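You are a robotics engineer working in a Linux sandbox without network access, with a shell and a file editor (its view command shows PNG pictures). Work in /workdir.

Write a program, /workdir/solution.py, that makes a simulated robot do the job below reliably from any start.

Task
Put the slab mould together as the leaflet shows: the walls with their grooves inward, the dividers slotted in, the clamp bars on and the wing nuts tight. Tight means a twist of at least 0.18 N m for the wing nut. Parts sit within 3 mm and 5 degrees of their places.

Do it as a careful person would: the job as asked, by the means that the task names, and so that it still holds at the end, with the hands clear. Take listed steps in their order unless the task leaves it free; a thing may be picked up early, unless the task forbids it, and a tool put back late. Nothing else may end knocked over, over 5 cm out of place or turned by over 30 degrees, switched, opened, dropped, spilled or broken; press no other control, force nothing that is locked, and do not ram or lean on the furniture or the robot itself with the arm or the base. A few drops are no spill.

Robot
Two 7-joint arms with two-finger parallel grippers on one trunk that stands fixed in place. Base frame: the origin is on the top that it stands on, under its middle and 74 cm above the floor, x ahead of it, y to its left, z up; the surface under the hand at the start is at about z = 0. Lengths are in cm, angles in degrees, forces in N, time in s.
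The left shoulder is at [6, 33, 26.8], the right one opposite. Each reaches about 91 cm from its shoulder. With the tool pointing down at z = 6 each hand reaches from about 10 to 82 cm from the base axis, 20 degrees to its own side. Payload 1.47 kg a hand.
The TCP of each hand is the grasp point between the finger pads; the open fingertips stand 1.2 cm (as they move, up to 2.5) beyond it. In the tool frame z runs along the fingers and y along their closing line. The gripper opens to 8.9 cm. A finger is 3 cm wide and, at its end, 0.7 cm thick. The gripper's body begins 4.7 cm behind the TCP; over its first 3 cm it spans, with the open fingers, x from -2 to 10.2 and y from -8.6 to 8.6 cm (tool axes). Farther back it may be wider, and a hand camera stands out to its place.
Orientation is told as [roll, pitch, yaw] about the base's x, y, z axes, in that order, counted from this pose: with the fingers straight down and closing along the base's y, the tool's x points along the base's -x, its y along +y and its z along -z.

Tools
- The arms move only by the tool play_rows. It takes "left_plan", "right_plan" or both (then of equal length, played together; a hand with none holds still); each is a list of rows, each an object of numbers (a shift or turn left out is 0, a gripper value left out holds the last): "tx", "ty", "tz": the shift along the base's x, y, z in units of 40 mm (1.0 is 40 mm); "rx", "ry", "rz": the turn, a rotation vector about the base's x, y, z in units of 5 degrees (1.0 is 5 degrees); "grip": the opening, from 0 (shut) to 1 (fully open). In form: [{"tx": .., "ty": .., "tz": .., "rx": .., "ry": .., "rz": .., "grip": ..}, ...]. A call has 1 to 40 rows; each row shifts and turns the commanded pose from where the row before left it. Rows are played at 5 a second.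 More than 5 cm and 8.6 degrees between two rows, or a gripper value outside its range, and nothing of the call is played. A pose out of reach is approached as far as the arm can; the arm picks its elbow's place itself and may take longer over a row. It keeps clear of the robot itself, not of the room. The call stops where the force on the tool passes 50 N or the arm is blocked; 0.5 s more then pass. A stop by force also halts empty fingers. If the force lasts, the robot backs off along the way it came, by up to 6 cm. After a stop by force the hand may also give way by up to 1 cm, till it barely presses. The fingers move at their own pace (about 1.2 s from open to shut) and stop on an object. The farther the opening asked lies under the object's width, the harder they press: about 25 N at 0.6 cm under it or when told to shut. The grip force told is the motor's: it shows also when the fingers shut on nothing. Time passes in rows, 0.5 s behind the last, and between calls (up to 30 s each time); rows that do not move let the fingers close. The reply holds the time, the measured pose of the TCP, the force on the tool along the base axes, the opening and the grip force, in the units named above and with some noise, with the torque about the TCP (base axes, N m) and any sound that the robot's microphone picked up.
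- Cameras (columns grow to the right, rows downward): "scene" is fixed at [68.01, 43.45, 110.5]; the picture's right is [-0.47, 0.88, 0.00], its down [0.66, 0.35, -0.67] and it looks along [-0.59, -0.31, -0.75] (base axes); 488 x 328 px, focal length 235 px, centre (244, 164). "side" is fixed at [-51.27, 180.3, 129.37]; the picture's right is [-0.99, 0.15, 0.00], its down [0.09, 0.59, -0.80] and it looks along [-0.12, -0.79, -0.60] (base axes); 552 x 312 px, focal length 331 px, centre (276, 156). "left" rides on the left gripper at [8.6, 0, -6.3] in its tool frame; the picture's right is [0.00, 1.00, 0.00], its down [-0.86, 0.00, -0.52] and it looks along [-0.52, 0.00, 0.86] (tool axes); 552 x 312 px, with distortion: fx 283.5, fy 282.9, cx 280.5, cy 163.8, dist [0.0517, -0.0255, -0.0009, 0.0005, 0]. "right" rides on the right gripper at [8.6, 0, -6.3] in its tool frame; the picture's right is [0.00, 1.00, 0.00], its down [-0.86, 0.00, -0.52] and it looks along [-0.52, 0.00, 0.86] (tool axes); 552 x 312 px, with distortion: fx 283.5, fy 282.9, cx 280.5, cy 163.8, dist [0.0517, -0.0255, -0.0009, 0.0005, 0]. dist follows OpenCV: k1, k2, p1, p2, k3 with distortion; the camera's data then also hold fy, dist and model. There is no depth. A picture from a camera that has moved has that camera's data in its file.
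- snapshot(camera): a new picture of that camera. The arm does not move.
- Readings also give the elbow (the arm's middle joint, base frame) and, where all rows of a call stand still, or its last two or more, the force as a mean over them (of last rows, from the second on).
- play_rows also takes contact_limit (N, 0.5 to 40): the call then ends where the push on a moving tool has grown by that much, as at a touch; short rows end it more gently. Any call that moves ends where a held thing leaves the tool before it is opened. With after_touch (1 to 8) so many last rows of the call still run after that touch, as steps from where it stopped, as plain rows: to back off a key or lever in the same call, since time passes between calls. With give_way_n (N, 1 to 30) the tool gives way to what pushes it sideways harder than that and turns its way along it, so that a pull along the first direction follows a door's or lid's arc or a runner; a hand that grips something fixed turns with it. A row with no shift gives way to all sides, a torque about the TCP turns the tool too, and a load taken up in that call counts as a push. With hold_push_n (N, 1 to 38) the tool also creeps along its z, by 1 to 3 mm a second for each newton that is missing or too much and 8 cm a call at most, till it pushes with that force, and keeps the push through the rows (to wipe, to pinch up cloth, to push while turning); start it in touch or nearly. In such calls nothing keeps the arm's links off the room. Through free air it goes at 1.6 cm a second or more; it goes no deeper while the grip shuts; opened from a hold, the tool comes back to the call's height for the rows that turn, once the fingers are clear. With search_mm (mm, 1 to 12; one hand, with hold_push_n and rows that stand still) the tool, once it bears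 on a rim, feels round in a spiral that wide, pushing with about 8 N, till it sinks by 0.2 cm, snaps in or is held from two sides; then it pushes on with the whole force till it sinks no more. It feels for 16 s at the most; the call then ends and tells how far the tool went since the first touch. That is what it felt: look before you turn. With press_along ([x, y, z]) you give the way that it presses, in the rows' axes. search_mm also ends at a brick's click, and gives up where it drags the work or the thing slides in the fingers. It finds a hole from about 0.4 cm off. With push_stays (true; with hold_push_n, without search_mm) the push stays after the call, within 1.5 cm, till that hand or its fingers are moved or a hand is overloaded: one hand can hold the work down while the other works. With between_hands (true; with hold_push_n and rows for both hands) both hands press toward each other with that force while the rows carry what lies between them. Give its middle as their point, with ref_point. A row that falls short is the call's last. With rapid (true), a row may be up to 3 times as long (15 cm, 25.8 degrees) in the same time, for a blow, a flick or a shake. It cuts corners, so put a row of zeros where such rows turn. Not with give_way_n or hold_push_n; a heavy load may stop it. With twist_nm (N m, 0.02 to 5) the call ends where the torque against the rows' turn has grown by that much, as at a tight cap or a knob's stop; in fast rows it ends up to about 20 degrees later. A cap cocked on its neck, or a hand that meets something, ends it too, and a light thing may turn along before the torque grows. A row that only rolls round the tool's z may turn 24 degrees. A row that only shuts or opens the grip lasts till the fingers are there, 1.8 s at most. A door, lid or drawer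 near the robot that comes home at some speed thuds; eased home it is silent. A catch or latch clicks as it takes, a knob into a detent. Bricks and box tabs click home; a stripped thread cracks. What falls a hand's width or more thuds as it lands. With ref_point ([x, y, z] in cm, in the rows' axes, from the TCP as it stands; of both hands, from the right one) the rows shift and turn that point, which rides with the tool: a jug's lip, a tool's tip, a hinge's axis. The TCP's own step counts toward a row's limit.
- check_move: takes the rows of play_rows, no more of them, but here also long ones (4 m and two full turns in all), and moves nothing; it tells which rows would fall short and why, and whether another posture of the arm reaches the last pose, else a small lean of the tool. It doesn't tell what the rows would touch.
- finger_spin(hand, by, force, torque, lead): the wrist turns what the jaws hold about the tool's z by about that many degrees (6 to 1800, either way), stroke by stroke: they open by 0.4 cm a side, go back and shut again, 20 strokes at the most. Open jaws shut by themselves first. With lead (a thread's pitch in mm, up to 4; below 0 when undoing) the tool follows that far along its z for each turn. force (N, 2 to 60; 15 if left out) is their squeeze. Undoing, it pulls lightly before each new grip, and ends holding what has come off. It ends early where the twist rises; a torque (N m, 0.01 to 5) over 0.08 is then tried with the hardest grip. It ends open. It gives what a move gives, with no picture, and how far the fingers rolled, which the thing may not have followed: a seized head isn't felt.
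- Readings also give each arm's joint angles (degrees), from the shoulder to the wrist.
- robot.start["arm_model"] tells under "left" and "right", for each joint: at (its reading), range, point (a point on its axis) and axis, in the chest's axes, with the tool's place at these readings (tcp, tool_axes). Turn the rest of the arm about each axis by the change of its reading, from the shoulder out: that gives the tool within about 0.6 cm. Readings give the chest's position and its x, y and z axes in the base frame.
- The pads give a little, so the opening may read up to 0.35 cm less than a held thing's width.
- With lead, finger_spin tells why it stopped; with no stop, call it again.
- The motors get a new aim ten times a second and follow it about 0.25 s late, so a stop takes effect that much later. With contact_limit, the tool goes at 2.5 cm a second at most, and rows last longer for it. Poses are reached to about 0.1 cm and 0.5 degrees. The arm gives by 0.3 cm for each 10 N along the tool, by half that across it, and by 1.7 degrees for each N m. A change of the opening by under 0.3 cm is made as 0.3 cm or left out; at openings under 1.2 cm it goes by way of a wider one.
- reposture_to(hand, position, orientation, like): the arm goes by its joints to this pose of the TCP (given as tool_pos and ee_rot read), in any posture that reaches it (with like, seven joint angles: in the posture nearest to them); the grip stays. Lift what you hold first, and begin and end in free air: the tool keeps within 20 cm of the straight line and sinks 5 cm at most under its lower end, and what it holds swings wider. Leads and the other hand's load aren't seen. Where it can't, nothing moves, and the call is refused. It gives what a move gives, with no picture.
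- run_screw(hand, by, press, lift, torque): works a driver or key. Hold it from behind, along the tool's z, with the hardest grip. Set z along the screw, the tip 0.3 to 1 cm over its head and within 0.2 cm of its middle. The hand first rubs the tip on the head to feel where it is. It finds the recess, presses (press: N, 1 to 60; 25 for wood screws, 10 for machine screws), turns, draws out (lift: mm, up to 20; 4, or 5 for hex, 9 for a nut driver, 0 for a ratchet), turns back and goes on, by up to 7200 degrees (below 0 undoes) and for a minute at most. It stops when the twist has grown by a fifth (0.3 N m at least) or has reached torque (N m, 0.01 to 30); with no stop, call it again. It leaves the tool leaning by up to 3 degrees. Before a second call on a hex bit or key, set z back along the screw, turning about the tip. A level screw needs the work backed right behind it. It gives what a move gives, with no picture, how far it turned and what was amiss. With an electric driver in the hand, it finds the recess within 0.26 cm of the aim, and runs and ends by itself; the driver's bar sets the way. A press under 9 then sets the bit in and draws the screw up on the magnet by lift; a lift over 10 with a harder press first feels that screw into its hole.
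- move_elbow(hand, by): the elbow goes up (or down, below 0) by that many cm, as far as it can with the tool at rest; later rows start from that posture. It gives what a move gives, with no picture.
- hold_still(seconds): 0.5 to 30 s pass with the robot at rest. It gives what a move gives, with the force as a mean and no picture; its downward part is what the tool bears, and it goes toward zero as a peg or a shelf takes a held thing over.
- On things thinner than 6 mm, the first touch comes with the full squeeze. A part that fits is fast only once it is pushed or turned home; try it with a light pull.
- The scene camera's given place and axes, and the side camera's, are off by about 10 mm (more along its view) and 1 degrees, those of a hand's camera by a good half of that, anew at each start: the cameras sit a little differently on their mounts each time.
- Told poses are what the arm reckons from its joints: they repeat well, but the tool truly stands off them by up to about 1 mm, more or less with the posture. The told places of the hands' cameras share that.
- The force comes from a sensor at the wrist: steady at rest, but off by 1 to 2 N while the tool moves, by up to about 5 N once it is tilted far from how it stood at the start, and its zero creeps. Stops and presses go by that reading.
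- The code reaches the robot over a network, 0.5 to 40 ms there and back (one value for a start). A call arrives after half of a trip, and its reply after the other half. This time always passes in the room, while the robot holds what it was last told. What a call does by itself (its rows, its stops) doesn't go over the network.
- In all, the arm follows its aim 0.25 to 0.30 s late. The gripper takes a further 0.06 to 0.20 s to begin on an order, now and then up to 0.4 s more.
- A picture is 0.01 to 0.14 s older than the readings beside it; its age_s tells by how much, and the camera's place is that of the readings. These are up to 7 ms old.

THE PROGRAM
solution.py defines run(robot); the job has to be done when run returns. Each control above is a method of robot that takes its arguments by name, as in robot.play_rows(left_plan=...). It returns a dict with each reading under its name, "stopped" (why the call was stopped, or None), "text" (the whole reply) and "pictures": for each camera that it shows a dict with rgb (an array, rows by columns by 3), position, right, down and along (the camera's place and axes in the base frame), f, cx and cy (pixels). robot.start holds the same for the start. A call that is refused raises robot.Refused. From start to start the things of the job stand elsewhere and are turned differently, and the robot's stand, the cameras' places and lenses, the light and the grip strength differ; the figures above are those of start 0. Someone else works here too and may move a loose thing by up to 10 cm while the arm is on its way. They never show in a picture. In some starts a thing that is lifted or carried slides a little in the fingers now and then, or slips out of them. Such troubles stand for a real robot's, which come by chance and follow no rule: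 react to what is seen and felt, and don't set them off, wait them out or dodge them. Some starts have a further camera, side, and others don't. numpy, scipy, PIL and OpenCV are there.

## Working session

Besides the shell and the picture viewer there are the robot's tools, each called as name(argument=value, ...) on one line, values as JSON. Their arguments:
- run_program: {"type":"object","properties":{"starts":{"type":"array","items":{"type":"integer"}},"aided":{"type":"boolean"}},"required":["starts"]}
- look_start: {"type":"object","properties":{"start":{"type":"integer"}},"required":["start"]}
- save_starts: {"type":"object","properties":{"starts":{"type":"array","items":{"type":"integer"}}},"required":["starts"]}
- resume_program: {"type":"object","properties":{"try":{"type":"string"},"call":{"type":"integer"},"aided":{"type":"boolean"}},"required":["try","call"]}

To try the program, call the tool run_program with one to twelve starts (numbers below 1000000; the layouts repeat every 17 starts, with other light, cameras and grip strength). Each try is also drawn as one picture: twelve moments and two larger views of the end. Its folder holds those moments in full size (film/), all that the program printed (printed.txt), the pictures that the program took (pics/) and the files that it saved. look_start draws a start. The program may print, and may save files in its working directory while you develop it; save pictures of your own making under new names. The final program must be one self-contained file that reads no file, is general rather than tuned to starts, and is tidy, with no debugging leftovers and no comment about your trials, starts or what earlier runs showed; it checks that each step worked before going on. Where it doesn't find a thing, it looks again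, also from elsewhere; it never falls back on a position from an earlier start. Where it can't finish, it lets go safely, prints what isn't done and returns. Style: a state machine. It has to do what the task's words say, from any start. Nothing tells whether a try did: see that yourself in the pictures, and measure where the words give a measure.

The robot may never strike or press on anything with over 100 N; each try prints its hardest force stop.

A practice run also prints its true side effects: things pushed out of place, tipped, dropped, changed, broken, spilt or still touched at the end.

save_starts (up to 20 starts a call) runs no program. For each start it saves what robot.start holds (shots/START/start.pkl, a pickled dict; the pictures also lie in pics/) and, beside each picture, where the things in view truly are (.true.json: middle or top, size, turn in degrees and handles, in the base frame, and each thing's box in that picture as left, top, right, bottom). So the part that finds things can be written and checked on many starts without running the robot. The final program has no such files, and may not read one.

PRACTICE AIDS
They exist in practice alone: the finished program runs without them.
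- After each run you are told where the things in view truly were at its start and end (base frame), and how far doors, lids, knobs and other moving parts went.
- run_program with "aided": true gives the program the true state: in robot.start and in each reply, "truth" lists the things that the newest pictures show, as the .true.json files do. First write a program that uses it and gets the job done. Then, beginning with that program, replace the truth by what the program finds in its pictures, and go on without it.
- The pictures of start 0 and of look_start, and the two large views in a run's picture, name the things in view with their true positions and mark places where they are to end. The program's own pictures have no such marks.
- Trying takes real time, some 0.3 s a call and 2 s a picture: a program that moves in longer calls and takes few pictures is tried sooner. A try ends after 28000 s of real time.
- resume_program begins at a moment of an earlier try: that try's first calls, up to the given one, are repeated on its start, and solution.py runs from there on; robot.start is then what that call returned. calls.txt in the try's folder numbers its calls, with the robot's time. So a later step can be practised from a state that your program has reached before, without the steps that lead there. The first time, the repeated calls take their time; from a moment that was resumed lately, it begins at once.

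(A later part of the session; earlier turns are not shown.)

```bash
cd /workdir && cat src/g_room.py src/ga_grips.py
```

```text
# ---------------------------------------------------------------- keeping clear

TRUNK = Boxes.column(0, 0, 5.6, 0, 5) + Boxes.column(0, 0, 5.0, 5, 16) + Boxes.column(0, 0, 2.5, 16, 100)
BEHIND_TRUNK = Boxes.spanning((-100, -9, -18, 18, 0, 100))
WRIST_MARGIN = 10.0
DETOUR = np.array([25, 20, 0, 25, 20, 25, 40])
LEVERS = np.array([0.8, 0.9, 0, 0.7, 0.4, 0.5, 0.3])  # cm that the hand moves for a degree of each joint


def descent(height, end):
    """Poses straight down from a height to a pose, without that."""
    return [end.at_height(z) for z in np.arange(height, end.p[2] + 0.1, -4.0)]


class Room:
    """What stands around the arms, and ways that keep clear of it."""

    def __init__(self, arms):
        self.arms = arms
        self.fixtures, self.other_work = Boxes(), Boxes()
        self.mould, self.loose, self.free_spots = None, [], []
        self.chance = np.random.default_rng(0)

    @property
    def things(self):
        return (self.mould.things if self.mould else []) + self.loose

    def other(self, arm):
        return self.arms[1 - self.arms.index(arm)]

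    def obstacles(self, arm, without=(), other_arm=True):
        """Everything that this arm could hit; the other arm may be left out if it is to be parked."""
        other = self.other(arm)
        boxes = BENCH + TRUNK + self.fixtures + self.other_work + joined(t.boxes for t in self.things if t not in without)
        boxes += other.pedestal + Boxes.column(*other.chain.shoulder[:2], 12.5, 17, 36)
        return boxes + other.boxes(1.5) if other_arm else boxes

    @staticmethod
    def clearance(arm, joints, hand_boxes, obstacles):
        hand = hand_boxes.placed(arm.chain.frames(joints)[0])
        return min(hand.distance(obstacles + arm.stem.grown(0.4) + BEHIND_TRUNK),
                   arm.chain.links(joints).distance(obstacles) + 1.0)

    def gap(self, arm, pose, hand_boxes, obstacles, wrist_margin=WRIST_MARGIN):
        """Clearance of an arm with its tool at a pose; minus infinity where it can't get there."""
        joints = arm.chain.solve(pose)
        if joints is None or arm.chain.margin(joints) < wrist_margin:
            return -math.inf
        return self.clearance(arm, joints, hand_boxes, obstacles)

    def effort(self, arm, pose, opening, thing=None, approach=7):
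        """How awkward it is to come down to a pose with the fingers open; infinite where it can't be done."""
        hand, obstacles = gripper_boxes(opening, 0.7), self.obstacles(arm, [thing], other_arm=False)
        if any(self.gap(arm, via, hand, obstacles) < 0.1 for via in (pose, pose.raised(2.5))):
            return math.inf
        clearance = self.gap(arm, pose.backed(approach), hand, obstacles)
        if clearance < 0.5:
            return math.inf
        joints = arm.chain.solve(pose)
        return max(0, 30 - arm.chain.margin(joints)) / 6 + max(0, 3 - clearance) / 2 + abs(joints[3] - 120) / 60

    @staticmethod
    def within_reach(arm, pose):
        """The pose, drawn toward the shoulder if it would stretch the arm."""
        inward = unit((arm.chain.shoulder - pose.p) * [1, 1, 0])
        for pull in np.arange(0, 20, 1.5):
            joints = arm.chain.solve(pose.moved(pull * inward))
            if joints is not None and joints[3] > 36:
                return pose.moved(pull * inward)
        return pose

    @staticmethod
    def plain_routes(arm, goal):
        """Straight to the goal; or up, across and down, the lowest first."""
        start, chain = arm.pose, arm.chain
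        arc = chain.arc(chain.solve(start, loosely=True), chain.solve(goal))
        shares = np.linspace(0, 1, len(arc) + 2)[1:-1]
        chord = [Pose(start.p + share * (goal.p - start.p), via.R) for share, via in zip(shares, arc)]
        inward = [via.moved(12 * math.sin(math.pi * share) * unit((chain.shoulder - via.p) * [1, 1, 0]))
                  for share, via in zip(shares, arc)]
        yield [], chord, []
        for height, track in itertools.product(np.arange(max(start.p[2], goal.p[2]), 52, 4.0), (chord, arc, inward)):
            yield descent(height, start)[::-1], [via.at_height(height) for via in track], descent(height, goal)

    def winding_route(self, first, last, is_free):
        """Joint angles along a free way, or None: two trees of paths grow toward each other from its ends."""
        def branches(path, aim):
            count = math.ceil(np.linalg.norm((aim - path[-1]) * LEVERS) / 2.5)
            steps = list(itertools.takewhile(is_free, np.linspace(path[-1], aim, count + 1)[1:]))
            return [path + steps[:length] for length in range(len(steps) + 1)], len(steps) == count

        def grow(tree, aim):
            paths, arrived = branches(min(tree, key=lambda path: np.linalg.norm((aim - path[-1]) * LEVERS)), aim)
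            tree += paths[1:]
            return paths[-1], arrived

        trees = [[first]], [[last]]
        for attempt in range(300):
            side = attempt % 2
            around = first + self.chance.random() * (last - first)
            ours, _ = grow(trees[side], around + self.chance.normal(size=7) * DETOUR * min(1.3, 0.5 + attempt / 60))
            theirs, met = grow(trees[1 - side], ours[-1])
            if met:
                route = theirs + ours[-2::-1] if side else ours + theirs[-2::-1]
                for _ in range(25):
                    start, end = sorted(self.chance.integers(len(route), size=2))
                    paths, arrived = branches(route[:start + 1], route[end])
                    route = paths[-1] + route[end + 1:] if arrived else route
                return route[1:-1]
        return None

    def way(self, arm, goal):
        """Poses that lead safely to the goal, each with its clearance. After a balk, a winding way comes first."""
        obstacles, hand, chain = self.obstacles(arm), arm.hand_boxes, arm.chain
        first, last = chain.solve(arm.pose, loosely=True), chain.solve(goal)
        if first is None or last is None:
            raise Trouble(f"a pose is out of the {arm.hand} hand's reach")
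        ends = [(end.p, self.clearance(arm, joints, hand, obstacles) - 0.3) for end, joints in ((arm.pose, first), (goal, last))]

        def plain(need):
            for route in self.plain_routes(arm, goal):
                leasts = min(need, ends[0][1]), need, min(need, ends[1][1])
                vias = [(self.within_reach(arm, via), least) for stretch, least in zip(route, leasts) for via in stretch]
                if all(self.gap(arm, via, hand, obstacles, 2) >= least for via, least in vias):
                    joints = [first] + [chain.solve(via) for via, _ in vias] + [last]
                    if np.abs(np.diff(joints, axis=0)).max() < 45:
                        return joints[1:-1]
            return None

        def winding(need):
            def is_free(joints):
                point = chain.frames(joints)[0].p
                least = min(need, *(slack + 0.1 * np.linalg.norm(point - end) for end, slack in ends))
                return (chain.margin(joints) >= min(5, chain.margin(first), chain.margin(last))
                        and joints[5] >= min(20, first[5], last[5]) and self.clearance(arm, joints, hand, obstacles) >= least)
            return self.winding_route(first, last, is_free)

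        for need, search in itertools.product((2.0, 0.8), (winding, plain) if arm.balked else (plain, winding)):
            route = search(need)
            log('   way', arm.hand, search.__name__, need, route and len(route)) if search is winding or need < 2 else None
            if route is not None:
                return [(chain.frames(via)[0], self.clearance(arm, via, hand, obstacles)) for via in route] + [(goal, 0.0)]
        raise Trouble(f"no free way was found for the {arm.hand} hand")

    def go(self, arm, goal):
        """Moves along a free way, in legs between which the elbow is brought back."""
        way, leg = self.way(arm, goal), []
        arm.balked = True
        for via, gap in way:
            leg.append(via)
            if via is goal or len(leg) >= 7 and gap > 4:
                arm.follow(leg)
                if via is not goal:
                    arm.straighten()
                leg = []
        arm.balked = False

    def back_out(self, arm):
        """Feels a hand up and toward its own side of the room, after a move that went wrong."""
        if arm.pose.p[2] < 18:
            arm.feel((18 - arm.pose.p[2]) * Z, limit=10, step=0.5)
        if arm.balked:
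            home = arm.chain.shoulder + 36 * unit((arm.pose.p - arm.chain.shoulder) * [1, 1, 0])
            arm.feel(6 * unit(home - arm.pose.p), limit=10, step=0.5)
        arm.straighten()

    def park(self, arm):
        """Takes an arm out of the other's way, as far to its own side as the room allows."""
        side = np.sign(arm.chain.shoulder[1])
        hand, obstacles = arm.hand_boxes, self.obstacles(arm)
        for azimuth in side * np.array([85, 65, 45, 25, 5, -15, -30, -45]):
            for radius in (32, 26):
                goal = Pose(arm.chain.shoulder * [1, 1, 0] + radius * direction(azimuth) + 34 * Z,
                            tool_axes(azimuth + 180))
                if np.linalg.norm(goal.p - arm.pose.p) < 1:
                    return
                if self.gap(arm, goal, hand, obstacles) > 3:
                    with contextlib.suppress(Trouble):
                        return self.go(arm, goal)
        raise Trouble(f"no place was found to park the {arm.hand} arm")

    def view(self, arm):
        """A new picture of this arm's camera."""
        picture = arm.link.call("snapshot", camera=arm.hand)["pictures"][arm.hand]
        fingers = finger_boxes(arm.opening).grown(0.15).placed(arm.pose)
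        return View(picture, arm.eye, TRUNK + self.other(arm).boxes() + arm.pedestal + fingers)

    def viewpoints(self, arm, point, distance, count, slants=(CAMERA_SLANT, 15, 45, 0, 55)):
        """Up to so many safe poses from which the camera sees a point, spread round it."""
        hand = arm.hand_boxes
        obstacles = self.obstacles(arm, other_arm=False)
        screens = self.fixtures + TRUNK + arm.pedestal + self.other(arm).pedestal
        azimuth, poses = heading(point - arm.chain.shoulder), []
        for roll in range(20, 341, 20):
            for slant in slants:
                pose = looking_at(point, distance, azimuth + roll, slant)
                if (self.gap(arm, pose, hand, obstacles, 17) > 2.5
                        and not screens.hide(point[None], pose(CAMERA_AT))[0]):
                    poses.append(pose)
                    break
        picks = sorted({int((index + 0.5) * len(poses) / count) for index in range(count)})
        poses = [poses[index] for index in picks] if poses else []
        return poses if (arm.pose.yaw + 180 - azimuth) % 360 < 180 else poses[::-1]

    def views_from(self, arm, poses):
        """Pictures from those of the poses that can be reached."""
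        views = []
        if poses:
            self.park(self.other(arm))
        for pose in poses:
            with contextlib.suppress(Trouble):
                self.go(arm, pose)
                views.append(self.view(arm))
        return views


# ---------------------------------------------------------------- grips

class Grip:
    """A way to hold a part: the tool's pose in the part's frame, the width held and the opening before.

    A low grip needs the fingertips just above what the part lies on.
    """

    def __init__(self, pose, width, opening, cost, low=False, symmetry=Pose()):
        self.pose, self.width, self.opening, self.cost, self.low = pose, width, opening, cost, low
        self.symmetry = symmetry

    def mirrored(self, symmetry):
        return Grip(symmetry @ self.pose, self.width, self.opening, self.cost, self.low, symmetry)

    def fits(self, width):
        return max(self.width - 0.4, 0.15) < width < self.width + 0.35

    def leaves_room_for(self, other):
        """Whether a second hand can hold the part at the same time, and come and go."""
        if self.pose.R[:, 2] @ other.pose.R[:, 2] < -0.75:
            return False
        ours, theirs = (joined(gripper_boxes(grip.opening).placed(grip.pose.backed(back)) for back in (0, 4))
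                        for grip in (self, other))
        return ours.distance(theirs) > 0.45


def side_grips(kind, quarters, offsets, leans):
    """Grips from the long sides of a part, off its middle toward the camera, with the tool's pitch and roll."""
    grips = []
    for quarter, yaw, offset, (pitch, roll) in itertools.product(quarters, (0, 180), offsets, leans):
        width, height = (kind.height, kind.width) if quarter % 180 else (kind.width, kind.height)
        opening, R = width + (1.0 if roll else 1.5), tool_axes(yaw, pitch, roll)
        lowest = min(0.2, height / 4) + 1.5 * abs(R[2, 0]) + (opening / 2 + 0.7) * abs(R[2, 1])
        if lowest < 0.85 * height:
            tip = (max(height - 2.7, lowest) - height / 2) * Z - offset * direction(yaw)
            pose = Pose(kind.middle, spin(quarter * X)) @ Pose(tip, R).backed(finger_reach(width))
            cost = abs(pitch) / 8 + (pitch < 0) + abs(roll) / 3 + abs(offset - offsets[0]) / 3
            grips.append(Grip(pose, width, opening, cost, low=height < 1 or roll != 0))
    return grips


def nut_grips(nut, twists, pitches, offsets):
    """Grips from above on a nut as it lies; without a twist the fingers close on the ends of its wings.

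    Leaning fingers take it with their low corners, and then hold the hub better than the wings.
    """
    corners, hub, grips = nut.pose(NUT_PIECES.reshape(-1, 3)), nut.pose(0.7 * Z), []
    for twist, pitch, offset in itertools.product(twists, pitches, offsets):
        yaw = nut.pose.yaw + 90 + twist
        across, R = (corners - hub) @ direction(yaw + 90), tool_axes(yaw, pitch)
        shift = (offset - np.clip(0.035 * pitch, -1.15, 1.15)) * direction(yaw)
        shift += (across.max() + across.min()) / 2 * direction(yaw + 90)
        tip = Pose(hub + shift, R).at_height(max(corners[:, 2].min(), -0.1) + 0.12 + 1.5 * abs(R[2, 0]))
        cost = abs(offset) / 2 + (pitch / 16) ** 2 * (1.5 if abs(wrap(twist, 180)) < 35 else 1)
        width = np.ptp(across)
        grips.append(Grip(nut.pose.inv() @ tip.backed(finger_reach(width)), width, width + 1.0, cost, low=True))
    return grips


SEATING_GRIPS = {kind: side_grips(kind, [0], offsets, [(pitch, 0) for pitch in (0, 12, -12, 24)]) for kind, offsets in (
    (LONG_WALL, (1.6, 4.0)), (SHORT_WALL, (1.5, 4.0)), (TWO_SLOT, (1.5, 4.0)), (ONE_SLOT, (2.4, 4.5)), (BAR, (4.6, 7.0)))}
SEATING_GRIPS[NUT] = [Grip(Pose(1.3 * Z, TOOL_DOWN).backed(finger_reach(NUT.width)), NUT.width, 1.5, 0.0)]
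RAIL_GRIPS = [Grip(Pose((0, side * RAIL_AT, PLATE_TOP + 0.2), tool_axes(yaw)).backed(finger_reach(RAIL_WIDTH)),
                   RAIL_WIDTH, RAIL_WIDTH + 0.65, 0.0) for side in (1, -1) for yaw in (0, 180)]


def passing_grips(kind, leans):
    """Grips from all sides and all along a part, for a hand that only passes it on."""
    far = kind.length / 2 - 2.2
    return side_grips(kind, range(0, 360, 90), (3.5, far, 0, -3.5, -far), leans)


# ---------------------------------------------------------------- planning

SLIDE = 4.0


class Hold:
    """One hand's share in moving a part. The hand that seats it has a place, and the turn that the part gets there."""

    def __init__(self, arm, grip, cost, place=None, turn=0):
        self.arm, self.grip, self.cost, self.place, self.turn = arm, grip, cost, place, turn

    def mirrored(self, symmetry):
        return Hold(self.arm, self.grip.mirrored(symmetry), self.cost, self.place, self.turn)


class Plan:
    """How a part gets to its place: the holds, and its poses where two hands meet.

    A plan with a spot only lays the part down again, with the tool at that pose.
    """

    def __init__(self, thing, holds, meetings=(), spot=None):
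        self.thing, self.holds, self.meetings, self.spot = thing, list(holds), list(meetings), spot
        self.misses = 0


def cheapest_first(holds):
    return sorted((hold for hold in holds if hold.cost < math.inf), key=lambda hold: hold.cost)


class Planner:
    """Chooses hands and grips."""

    def __init__(self, room):
        self.room = room
        self.failed_picks = []

    def pick_cost(self, arm, grip, thing):
        pose = thing.pose @ grip.pose
        if pose.R[2, 2] > -0.5:
            return math.inf
        failures = sum(np.linalg.norm(pose.p - other.p) < 1.2 and (pose.R * other.R).sum() > 2.9 for other in self.failed_picks)
        return grip.cost + 3 * failures + 6 * (1 + pose.R[2, 2]) + self.room.effort(arm, pose, grip.opening, thing)

    def picks(self, thing, grips):
        return cheapest_first(Hold(arm, grip, self.pick_cost(arm, grip, thing)) for arm in self.room.arms for grip in grips)

    def puts(self, places, thing=None):
        """All the holds with which a part can be seated in one of the places."""
        @functools.cache
        def effort(arm, grip, place, turn):
            opening, approach = (STROKE_OPENING, STROKE_LIFT) if place.kind is NUT else (grip.opening, 7)
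            return self.room.effort(arm, self.room.mould.target(place, turn) @ grip.pose, opening, thing, approach)

        return cheapest_first(
            Hold(arm, grip, grip.cost + max(effort(arm, grip, place, (turn + more) % 360) for more in place.sweep), place, turn)
            for arm in self.room.arms for place in places for grip in SEATING_GRIPS[place.kind] for turn in place.turns)

    def plan(self, places, things):
        """The simplest plan that brings one of the things to one of the places, or None."""
        puts = self.puts(places)
        direct = []
        for thing in things:
            thing.relabel()
            for pick in self.picks(thing, SEATING_GRIPS[thing.kind]):
                direct += [(pick.cost + put.cost - pick.grip.cost, Plan(thing, [put])) for put in puts
                           if put.arm is pick.arm and put.grip is pick.grip]
        if direct:
            return min(direct, key=lambda each: each[0])[1]
        ways = (self.pass_nut, self.set_aside) if places[0].kind is NUT else (self.pass_once, self.pass_twice)
        return next(filter(None, (way(thing, puts) for way in ways for thing in things)), None)

    def relay(self, thing, chains, tries=12):
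        """A plan for the cheapest chain of holds whose hands can meet."""
        chains = (chain for chain in sorted(chains, key=lambda chain: sum(hold.cost for hold in chain))
                  if all(giver.grip.leaves_room_for(taker.grip) for giver, taker in zip(chain, chain[1:])))
        meeting = functools.cache(lambda giver, taker: self.meeting(thing, giver, taker))
        for chain in itertools.islice(chains, tries):
            if all(meeting(*pair) for pair in zip(chain, chain[1:])):
                return Plan(thing, chain, [meeting(*pair) for pair in zip(chain, chain[1:])])
        return None

    @staticmethod
    def takers(puts):
        """For each hand and grip its best put, on every side of the part that is alike."""
        best = {(put.arm, put.grip): put for put in puts[::-1]}
        return [put.mirrored(symmetry) for put in best.values() for symmetry in put.place.kind.symmetries]

    def any_picks(self, thing):
        leans = [(0, 0), (24, 0), (-24, 0), (0, 12), (0, -12), (0, 18), (0, -18)]
        return self.picks(thing, passing_grips(thing.kind, leans))[:16]

    def pass_once(self, thing, puts, picks=None):
        pairs = itertools.product(self.any_picks(thing) if picks is None else picks, self.takers(puts))
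        return self.relay(thing, [(pick, put) for pick, put in pairs if pick.arm is not put.arm])

    def pass_twice(self, thing, puts):
        between = [Hold(arm, grip, grip.cost) for arm in self.room.arms for grip in passing_grips(thing.kind, [(0, 0)])]
        chains = []
        for pick in self.any_picks(thing)[:6]:
            seconds = [hold for hold in between if hold.arm is not pick.arm and pick.grip.leaves_room_for(hold.grip)]
            chains += [(pick, second, put) for second in seconds for put in self.takers(puts)
                       if put.arm is pick.arm and put.grip.cost < 2]
        return self.relay(thing, chains, 24)

    def pass_nut(self, nut, puts):
        return self.pass_once(nut, puts, self.picks(nut, nut_grips(nut, (0, 180), (0, 12, -12), (0, 0.5, -0.5, 0.9, -0.9))))

    def set_aside(self, nut, _):
        """A plan that takes a nut however it can be had, and lays it down again."""
        grips = nut_grips(nut, range(0, 360, 15), (0, 14, -14, 23, -23, 30, -30, 38, -36, 46), (0, 0.5, -0.5))
        picks = self.picks(nut, grips)
        pose = self.laying_pose(picks[0].arm, nut) if picks else None
        return Plan(nut, picks[:1], spot=pose) if pose else None

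    def laying_pose(self, layer, nut):
        """The pose in which a hand lays a nut where either hand can take it from all sides; None if there is none."""
        options = []
        for spot in self.room.free_spots:
            poses = [Pose(spot + 0.1 * Z, tool_axes(yaw)).backed(finger_reach(0)) for yaw in range(0, 360, 30)]
            efforts = {arm: np.array([self.room.effort(arm, pose, 5.0, nut) for pose in poses]) for arm in self.room.arms}
            worst = sum(min(9, each.reshape(2, -1).min(0).max()) for each in efforts.values())
            options += [(worst + effort, pose) for effort, pose in zip(efforts[layer], poses) if effort < math.inf]
        return min(options, key=lambda each: each[0], default=(0, None))[1]

    def best_slide(self):
        """The shift of the empty base that leaves the fewest places out of both hands' reach."""
        base, best = self.room.mould.base, (math.inf, None)
        start, around = base.pose, self.room.fixtures + joined(thing.boxes for thing in self.room.loose)
        for way in np.zeros(3), Y, -Y, X, -X:
            base.pose = start @ Pose(SLIDE * way)
            if best[0] > 0 and (not way.any() or base.boxes.distance(around) > 0.5):
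                count = sum(not self.puts([place]) for place in self.room.mould.places)
                best = min(best, (count, base.pose.p - start.p), key=lambda each: each[0])
        base.pose = start
        return best[1]

    def meeting(self, thing, giver, taker):
        """A pose of a part in which both hands can hold it, low and not over the mould; None if there is none."""
        wrists = [hold.grip.pose(-20 * Z) for hold in (giver, taker)]
        up = -unit(giver.grip.pose.R[:, 2] + taker.grip.pose.R[:, 2])
        side = unit(np.cross(up, wrists[0] - wrists[1]))
        upright = Pose((giver.grip.pose.p + taker.grip.pose.p) / 2, np.c_[np.cross(side, up), side, up]).inv()
        facing = heading(giver.arm.chain.shoulder - taker.arm.chain.shoulder)
        mould = self.room.mould.base.pose.p

        def awkwardness(option):
            x, y, z, swing = option
            over_mould = max(0, 21 - math.hypot(x - mould[0], y - mould[1]))
            return z / 8 + abs(swing) / 60 + over_mould / 4 + np.linalg.norm((x, y) - thing.middle[:2]) / 40

        @functools.cache
        def clear(arm):
            return self.room.obstacles(arm, [thing], other_arm=False)

        options = itertools.product((24, 32, 40), range(-28, 29, 8), (11, 17, 25), (0, 25, -25, 50, -50, 80, -80))
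        for x, y, z, swing in sorted(options, key=awkwardness):
            pose = flat(x, y, z, facing + swing) @ upright
            if thing.kind.boxes.placed(pose).distance(clear(giver.arm)) < 3:
                continue
            bodies = []
            for hold in (giver, taker):
                tool, hand = pose @ hold.grip.pose, gripper_boxes(hold.grip.opening)
                if any(self.room.gap(hold.arm, via, hand, clear(hold.arm), 17) < 2.5 for via in (tool, tool.backed(7))):
                    break
                bodies.append((hold.arm.chain.links(hold.arm.chain.solve(tool)), hand.placed(tool)))
            else:
                (links, hand), (other_links, other_hand) = bodies
                if min(links.distance(other_links + other_hand), hand.distance(other_links)) > 2:
                    return pose
        return None
```

```bash
cd /workdir && sed -n 1,330p src/h_job.py
```

```text
# ---------------------------------------------------------------- the job

OUTLOOKS = ((28, 20, 42), (44, 14, 42), (14, 52, 42))
PECKS = [(0, 0, 0), (0, 0.06, 0), (0, -0.06, 0), (0.07, 0, 0), (-0.07, 0, 0), (0, 0, 0.4), (0, 0, -0.4),
         (0.06, 0.1, 0), (-0.06, -0.1, 0), (-0.12, 0.05, 0), (0.12, -0.05, 0)]
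NUT_PECKS = [np.zeros(3)] + [radius * direction(angle) for radius, step in ((0.13, 60), (0.26, 30))
                             for angle in range(90, 450, step)]
NUDGES = [(0, 0), (0.09, 0), (-0.09, 0), (0.17, 0), (-0.17, 0), (0, 0.09), (0, -0.09)]
REACHES = [(0, 0), (0, 0.2), (0, -0.2), (0, 0.4), (0, -0.4), (0.4, 0), (-0.4, 0)]
OVER_STUDS = STUD_TOP + 2.5
TIGHT = 0.36  # N m, with a margin for the noise of the reading and for settling
STROKE_END = 195
SLACK = 90  # degrees by which a wing nut first stays short of the bar
SETBACKS_PER_PART, SETBACKS_IN_ALL = 8, 30


class Job:
    """The state machine. Each state is a method that returns the next state, or None at the end."""

    def __init__(self, robot):
        link = Link(robot)
        self.arms = [Arm(link, hand) for hand in HANDS]
        self.room = Room(self.arms)
        self.planner = Planner(self.room)
        self.views, self.bench = [], None
        self.plan = self.goal = self.sought = self.stray = None
        self.unchecked = False
        self.setbacks = self.all_setbacks = 0

    @property
    def mould(self):
        return self.room.mould

    @property
    def hold(self):
        return self.plan.holds[0]

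    def nearest_first(self, point):
        return sorted(self.arms, key=lambda arm: np.linalg.norm((point - arm.chain.shoulder)[:2]))

    # ------------------------------------------------------------ finding everything

    def look_around(self):
        """Each hand turns on the spot, high up, to find the base and the leaflet."""
        for arm in self.arms:
            arm.line(arm.pose.at_height(max(38, arm.pose.p[2])))
            spot = arm.pose.p
            if self.setbacks:
                spot = OUTLOOKS[self.setbacks % len(OUTLOOKS)] * np.array([1, np.sign(arm.chain.shoulder[1]), 1])
                self.room.park(self.room.other(arm))
            azimuth = heading(spot - arm.chain.shoulder)
            rolls = np.linspace(30, 330, 5)[::1 if (arm.pose.yaw + 180 - azimuth) % 360 < 180 else -1]
            arm.reposture(Pose(spot, tool_axes(azimuth + rolls[0])))
            for roll in rolls:
                arm.line(Pose(spot, tool_axes(azimuth + roll)))
                self.views.append(self.room.view(arm))
            arm.straighten()
        base = find_base(self.views)
        if base is None:
            raise Trouble("the base was not found")
        for arm in self.arms:
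            white_balance(self.views, base, arm.eye)
        leaflet = find_leaflet(self.views, base)
        if leaflet is None:
            raise Trouble("the leaflet was not found")
        self.room.mould, self.room.fixtures = Mould(base), leaflet_boxes(leaflet) + wall_boxes(leaflet)
        self.room.other_work = leaflet_boxes(leaflet, 36, 120)
        self.bench = Pose(base.p, leaflet.R)
        return self.calibrate

    def calibrate(self):
        """Views of the base from all round give its place, and how the cameras sit on the hands."""
        base = self.mould.base
        middle = base.pose(FLOOR_TOP * Z)
        for arm in self.nearest_first(middle)[::-1]:
            poses = self.room.viewpoints(arm, middle, 30, 5)
            poses += self.room.viewpoints(arm, middle, 25, 2, slants=(0, 15, 45))[::-1]
            self.views += self.room.views_from(arm, poses)
        eyes, trials = [arm.eye for arm in self.arms], []
        for quarter in (0, 90):
            for eye in eyes:
                eye.error = np.zeros(6)
            group = Group([Thing(BASE, base.pose.turned(quarter * Z))], (1, 1, 0.05, 0, 0, 4))
            fit(self.views, [group], eyes=eyes, reaches=(12, 9) + COARSE)
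            trials.append((group.quality, group.things[0].pose, [eye.error for eye in eyes]))
        quality, base.pose, errors = max(trials, key=lambda trial: trial[0])
        log('  calibrate', [t[0] for t in trials], base.pose.p, base.pose.yaw, errors)
        if quality < 0.6:
            raise Trouble("the base's outline does not fit the pictures")
        for eye, error in zip(eyes, errors):
            eye.error = error
            white_balance(self.views, base.pose, eye)
        return self.survey

    def look_over(self, spots, distance, count):
        """Views of spots on the bench, each by the nearer arm that can see it."""
        plans = {arm: [] for arm in self.arms}
        for spot in spots:
            wanted = count
            for arm in self.nearest_first(spot):
                poses = self.room.viewpoints(arm, spot, distance, wanted) if wanted else []
                plans[arm] += poses
                wanted -= len(poses)
        return [view for arm, poses in plans.items() for view in self.room.views_from(arm, poses)]

    def survey(self):
        """Finds the parts in their holders and the wing nuts on the bench."""
        room, base = self.room, self.mould.base
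        self.views += self.look_over(self.bench([(x, 3, 3) for x in (-36, -22, 22, 36)]), 30, 2)
        for kinds, count in (([LONG_WALL], 2), ([SHORT_WALL], 2), ([ONE_SLOT, TWO_SLOT], 3), ([BAR], 2)):
            frame = self.bench.at_height(base.pose.p[2] + HOLDER_TOP)
            room.loose += find_standing(self.views, kinds, frame, (56, 28), room.things, count)
        groups = [Group([base], (1, 1, 0.1, 0, 0, 4))] + [Group([thing], LOOSE) for thing in room.loose]
        fit(self.views, groups, eyes=[arm.eye for arm in self.arms], reaches=(5,) + FINE)
        self.mould.level = base.pose.p[2]
        for kinds, width, rim in (((LONG_WALL, SHORT_WALL), 20.0, 2.5), ((ONE_SLOT, TWO_SLOT), 21.5, 1.75)):
            parts = [thing for thing in room.loose if thing.kind in kinds]
            if parts:
                holder = Holder(parts, self.bench, width, rim)
                room.fixtures += holder.boxes
                room.free_spots += holder.free_spots
                room.other_work += holder.beyond if ONE_SLOT in kinds else Boxes()
        room.loose += find_nuts(self.views, self.bench, (65, 50), (0.9,), room.things)
        log('  eyes', [a.eye.error for a in self.arms], [round(g.quality, 2) for g in groups], 'base', base.pose.p, base.pose.yaw)
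        log(*['  found %s %s %.1f\n' % (t.kind.name, t.middle, t.pose.yaw) for t in room.loose])
        self.setbacks = 0
        return self.make_room

    def make_room(self):
        """Where a place lies too near a shoulder for either hand, draws the empty base a little way on by a rail."""
        base, shift = self.mould.base, self.planner.best_slide()
        log('  slide', shift)
        holds = [hold for hold in self.planner.picks(base, RAIL_GRIPS)
                 if self.room.effort(hold.arm, (base.pose @ hold.grip.pose).moved(shift), 1, base) < math.inf]
        if not shift.any() or not holds:
            return self.choose
        arm, grip = holds[0].arm, holds[0].grip
        self.room.park(self.room.other(arm))
        arm.set_opening(grip.opening)
        self.room.go(arm, (base.pose @ grip.pose).raised(8))
        arm.straighten()
        self.mould.measure([self.room.view(arm)], self.room.things)
        goal = base.pose @ grip.pose
        arm.line(goal.raised(1.5))
        arm.feel(goal.p - arm.pose.p)
        if arm.pose.p[2] > goal.p[2] + 0.3 or not grip.fits(arm.shut()):
            arm.release(grip.opening)
            raise Trouble("the fingers missed the base's rail")
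        start = arm.pose.p
        arm.feel(shift, limit=25, step=0.3)
        log('  slid', arm.pose.p - start, arm.wrench())
        self.mould.move_to(base.pose.moved((arm.pose.p - start) * [1, 1, 0]))
        arm.release(grip.opening)
        self.mould.measure([self.room.view(arm)], self.room.things)
        return self.choose

    def find_mould(self):
        """Looks for the mould anew, from all sides."""
        base = self.mould.base.pose
        for arm in self.arms:
            self.room.back_out(arm)
        views = self.look_over([base(FLOOR_TOP * Z)], 36, 5)
        found = find_base(views)
        if found is None:
            raise MouldMoved("the mould was not found")
        self.mould.move_to(flat(*found.p[:2], base.p[2], base.yaw + wrap(found.yaw - base.yaw, 90)))
        self.mould.measure(views, self.room.things, 1.5)
        return self.regroup

    def find(self, views, kind, point, radius):
        """Adds a part that the views show near a point to those known; tells whether there was one."""
        if kind is NUT:
            found = find_nuts(views, flat(*point[:2]), (radius, radius), (0.9, 3.0, 8.5), self.room.things)
        else:
            targets = [self.mould.target(place) for place in self.mould.open_places() if place.kind is kind]
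            found = find_stray(views, kind, point, radius, self.room.things, self.room.fixtures, targets)
        log('  find', kind.name, point, [(t.middle, t.pose.R[2]) for t in found])
        self.room.loose += found
        self.stray = min(found, key=lambda thing: np.linalg.norm(thing.middle - point), default=None)
        return bool(found)

    def search_near(self):
        """Looks from all sides where a part was last known to be, and then round that spot."""
        kind, spot = self.sought[0], np.r_[self.sought[1][:2], 2.0]
        views = self.look_over([spot], 28, 4)
        if not self.find(views, kind, spot, 15):
            views += self.look_over([spot + 17 * direction(angle) for angle in range(0, 360, 90)], 30, 2)
            self.find(views, kind, spot, 30)
        return self.choose

    def search_wide(self):
        """Looks over the whole bench, spot by spot, for a part of the kind that is wanted next."""
        kind = self.mould.open_places()[0].kind
        spots = self.bench([(x, y, 2) for x in (0, -28, 28, -52, 52) for y in (4, -20)])
        for spot in spots:
            if self.find(self.look_over([spot], 32, 3), kind, spot, 20):
                return self.choose
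        print(f"No {kind.name} was found.")
        return self.give_up

    # ------------------------------------------------------------ fetching a part

    def choose(self):
        """Chooses the next part, its place, the hands and the grips; a part that had strayed goes first."""
        places = self.mould.open_places()
        if not places:
            return self.tighten if self.mould.untried else self.finish
        things = [thing for thing in self.room.loose if thing.kind is places[0].kind]
        if not things:
            return self.search_wide
        for place, thing in itertools.product(places, things):
            if self.mould.contains(place, thing):
                return self.adopt(place, thing)
        self.plan = self.planner.plan(places, [self.stray]) if self.stray in things else None
        self.plan = self.plan or self.planner.plan(places, things)
        if not self.plan:
            self.room.other_work = Boxes()
            self.room.loose.remove(things[0])
            raise Missing(f"no way was found to fetch a {things[0].kind.name}", things[0].kind, things[0].middle)
        log('  plan', self.plan.thing.kind.name, self.plan.thing.middle, [(h.arm.hand, h.grip.pose.p, h.grip.pose.R[:, 2], round(h.cost, 1), h.place and h.place.pose.p, h.turn) for h in self.plan.holds], [m.p for m in self.plan.meetings], self.plan.spot and self.plan.spot.p)
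        return self.hover

    def adopt(self, place, thing):
        """Goes on with a part that has slipped into its place."""
        if thing.kind is not NUT:
            self.room.loose.remove(thing)
            place.thing = Thing(place.kind, self.mould.target(place))
            return self.choose
        thing.pose = flat(*self.mould.target(place).p[:2], self.mould.base.pose.p[2] + THREAD_TOP, thing.pose.yaw)
        self.reach_nut(place, thing)
        self.room.loose.remove(thing)
        thing.pose = self.target.at_height(self.target.p[2] + self.nut_gap() - 0.1).turned(-self.swept(thing.pose.yaw) * Z)
        self.hold.arm.set_opening(STROKE_OPENING)
        return self.run_down

    def hover(self):
        """Looks at the part from just above; if it has moved, the plan is made anew."""
        thing, arm, grip = self.plan.thing, self.hold.arm, self.hold.grip
        pose, stance = thing.pose, thing.stance
        self.room.park(self.room.other(arm))
        arm.set_opening(grip.opening)
        self.room.go(arm, (pose @ grip.pose).backed(7))
        arm.straighten()
        if not relocate(thing, self.room.view(arm), self.room.things):
            self.room.loose.remove(thing)
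            raise Missing(f"the {thing.kind.name} is not where it was", thing.kind, thing.middle)
        self.goal = thing.stance @ stance.inv() @ pose @ grip.pose
        shift, turn = pose.gap(thing.pose)
        log('  relocated', thing.middle, shift, turn)
        return self.choose if np.linalg.norm(shift) > 1 or np.linalg.norm(turn) > 15 else self.pick_up

    def pick_up(self):
        """Feels down to the part, shuts the fingers on it and lifts it."""
        thing, arm, grip = self.plan.thing, self.hold.arm, self.hold.grip
        along = self.goal.R[:, 2]
        arm.line(self.goal.backed(3.5))
        touched = arm.feel(self.goal.p + 0.3 * grip.low * along - arm.pose.p, step=0.3)
        log('  down', touched, arm.pose.gap(self.goal))
        if touched and (self.goal.p - arm.pose.p) @ along > 0.5:
            arm.release(grip.opening)
            raise Trouble(f"the fingers met something at the {thing.kind.name}")
        if touched:
            arm.play([row(-(0.12 + finger_reach(grip.width) - finger_reach(grip.opening)) * along), row()])
        width = arm.shut()
        log('  gripped', width, grip.width, arm.pose.gap(self.goal))
        if not (grip.fits(width) or self.plan.spot and width > 0.2):
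            arm.release(grip.opening)
            raise Trouble(f"the fingers missed the {thing.kind.name}")
        self.room.loose.remove(thing)
        arm.take(thing)
        arm.play([row(0.5 * Z), row()])
        if arm.feel(1.6 * Z, limit=10, step=0.4):
            arm.release(grip.opening)
            raise Missing(f"the {thing.kind.name} did not come free", thing.kind, thing.middle)
        arm.line(self.room.within_reach(arm, arm.pose.raised(5)))
        return self.carry

    def carry(self):
        if len(self.plan.holds) > 1:
            return self.hand_over
        return self.lay_down if self.plan.spot else self.line_up

    def hand_over(self):
        """The other hand takes the part in free air."""
        giving, taking = self.plan.holds[:2]
        giver, taker = giving.arm, taking.arm
        self.room.park(taker)
        self.room.go(giver, self.plan.meetings[0] @ giver.held.pose.inv())
        giver.straighten()
        taker.set_opening(taking.grip.opening)
        self.room.go(taker, (giver.load.pose @ taking.grip.pose).backed(7))
        load = giver.load
        refit(load, [self.room.view(giver), self.room.view(taker)], (0.3, 0.15, 0.3, 2, 5, 2), giver.pose.backed(-2))
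        giver.held.pose = giver.pose.inv() @ load.pose
        if not self.reach_for(giver, taker, taking.grip):
            raise Trouble(f"the {taker.hand} hand could not take the {load.kind.name}")
        taker.take(Thing(load.kind, giver.load.pose @ taking.grip.symmetry))
        taking.grip = taking.grip.mirrored(taking.grip.symmetry)
        del self.plan.holds[0], self.plan.meetings[0]
        giver.release(giving.grip.opening)
        self.room.park(giver)
        return self.carry

    @staticmethod
    def reach_for(giver, taker, grip):
        """Feels in with open fingers, a little to one side after each bump; tells whether they got the part."""
        for aside in REACHES:
            giver.check_hold()
            goal = giver.load.pose @ grip.pose @ Pose(np.r_[aside, 0])
            taker.line(goal.backed(3.5))
            taker.feel(goal.p - taker.pose.p, limit=2.5, step=0.25)
            log('  reach', aside, taker.pose.gap(goal))
            if np.linalg.norm(goal.p - taker.pose.p) < 0.3 and grip.fits(taker.shut()):
                log('  taken', taker.opening, taker.wrench())
                return True
            taker.release(grip.opening)
        return False

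    def lay_down(self):
        """Lays the part on a free spot, to be fetched from there."""
        arm, kind = self.hold.arm, self.plan.thing.kind
        self.room.park(self.room.other(arm))
        self.room.go(arm, self.plan.spot.raised(6))
        arm.line(self.plan.spot.raised(2))
        if not arm.feel(-3 * Z, limit=2.0):
            raise Trouble(f"the {kind.name} found nothing to lie on")
        self.sought = kind, arm.pose.p
        self.setbacks += 1
```

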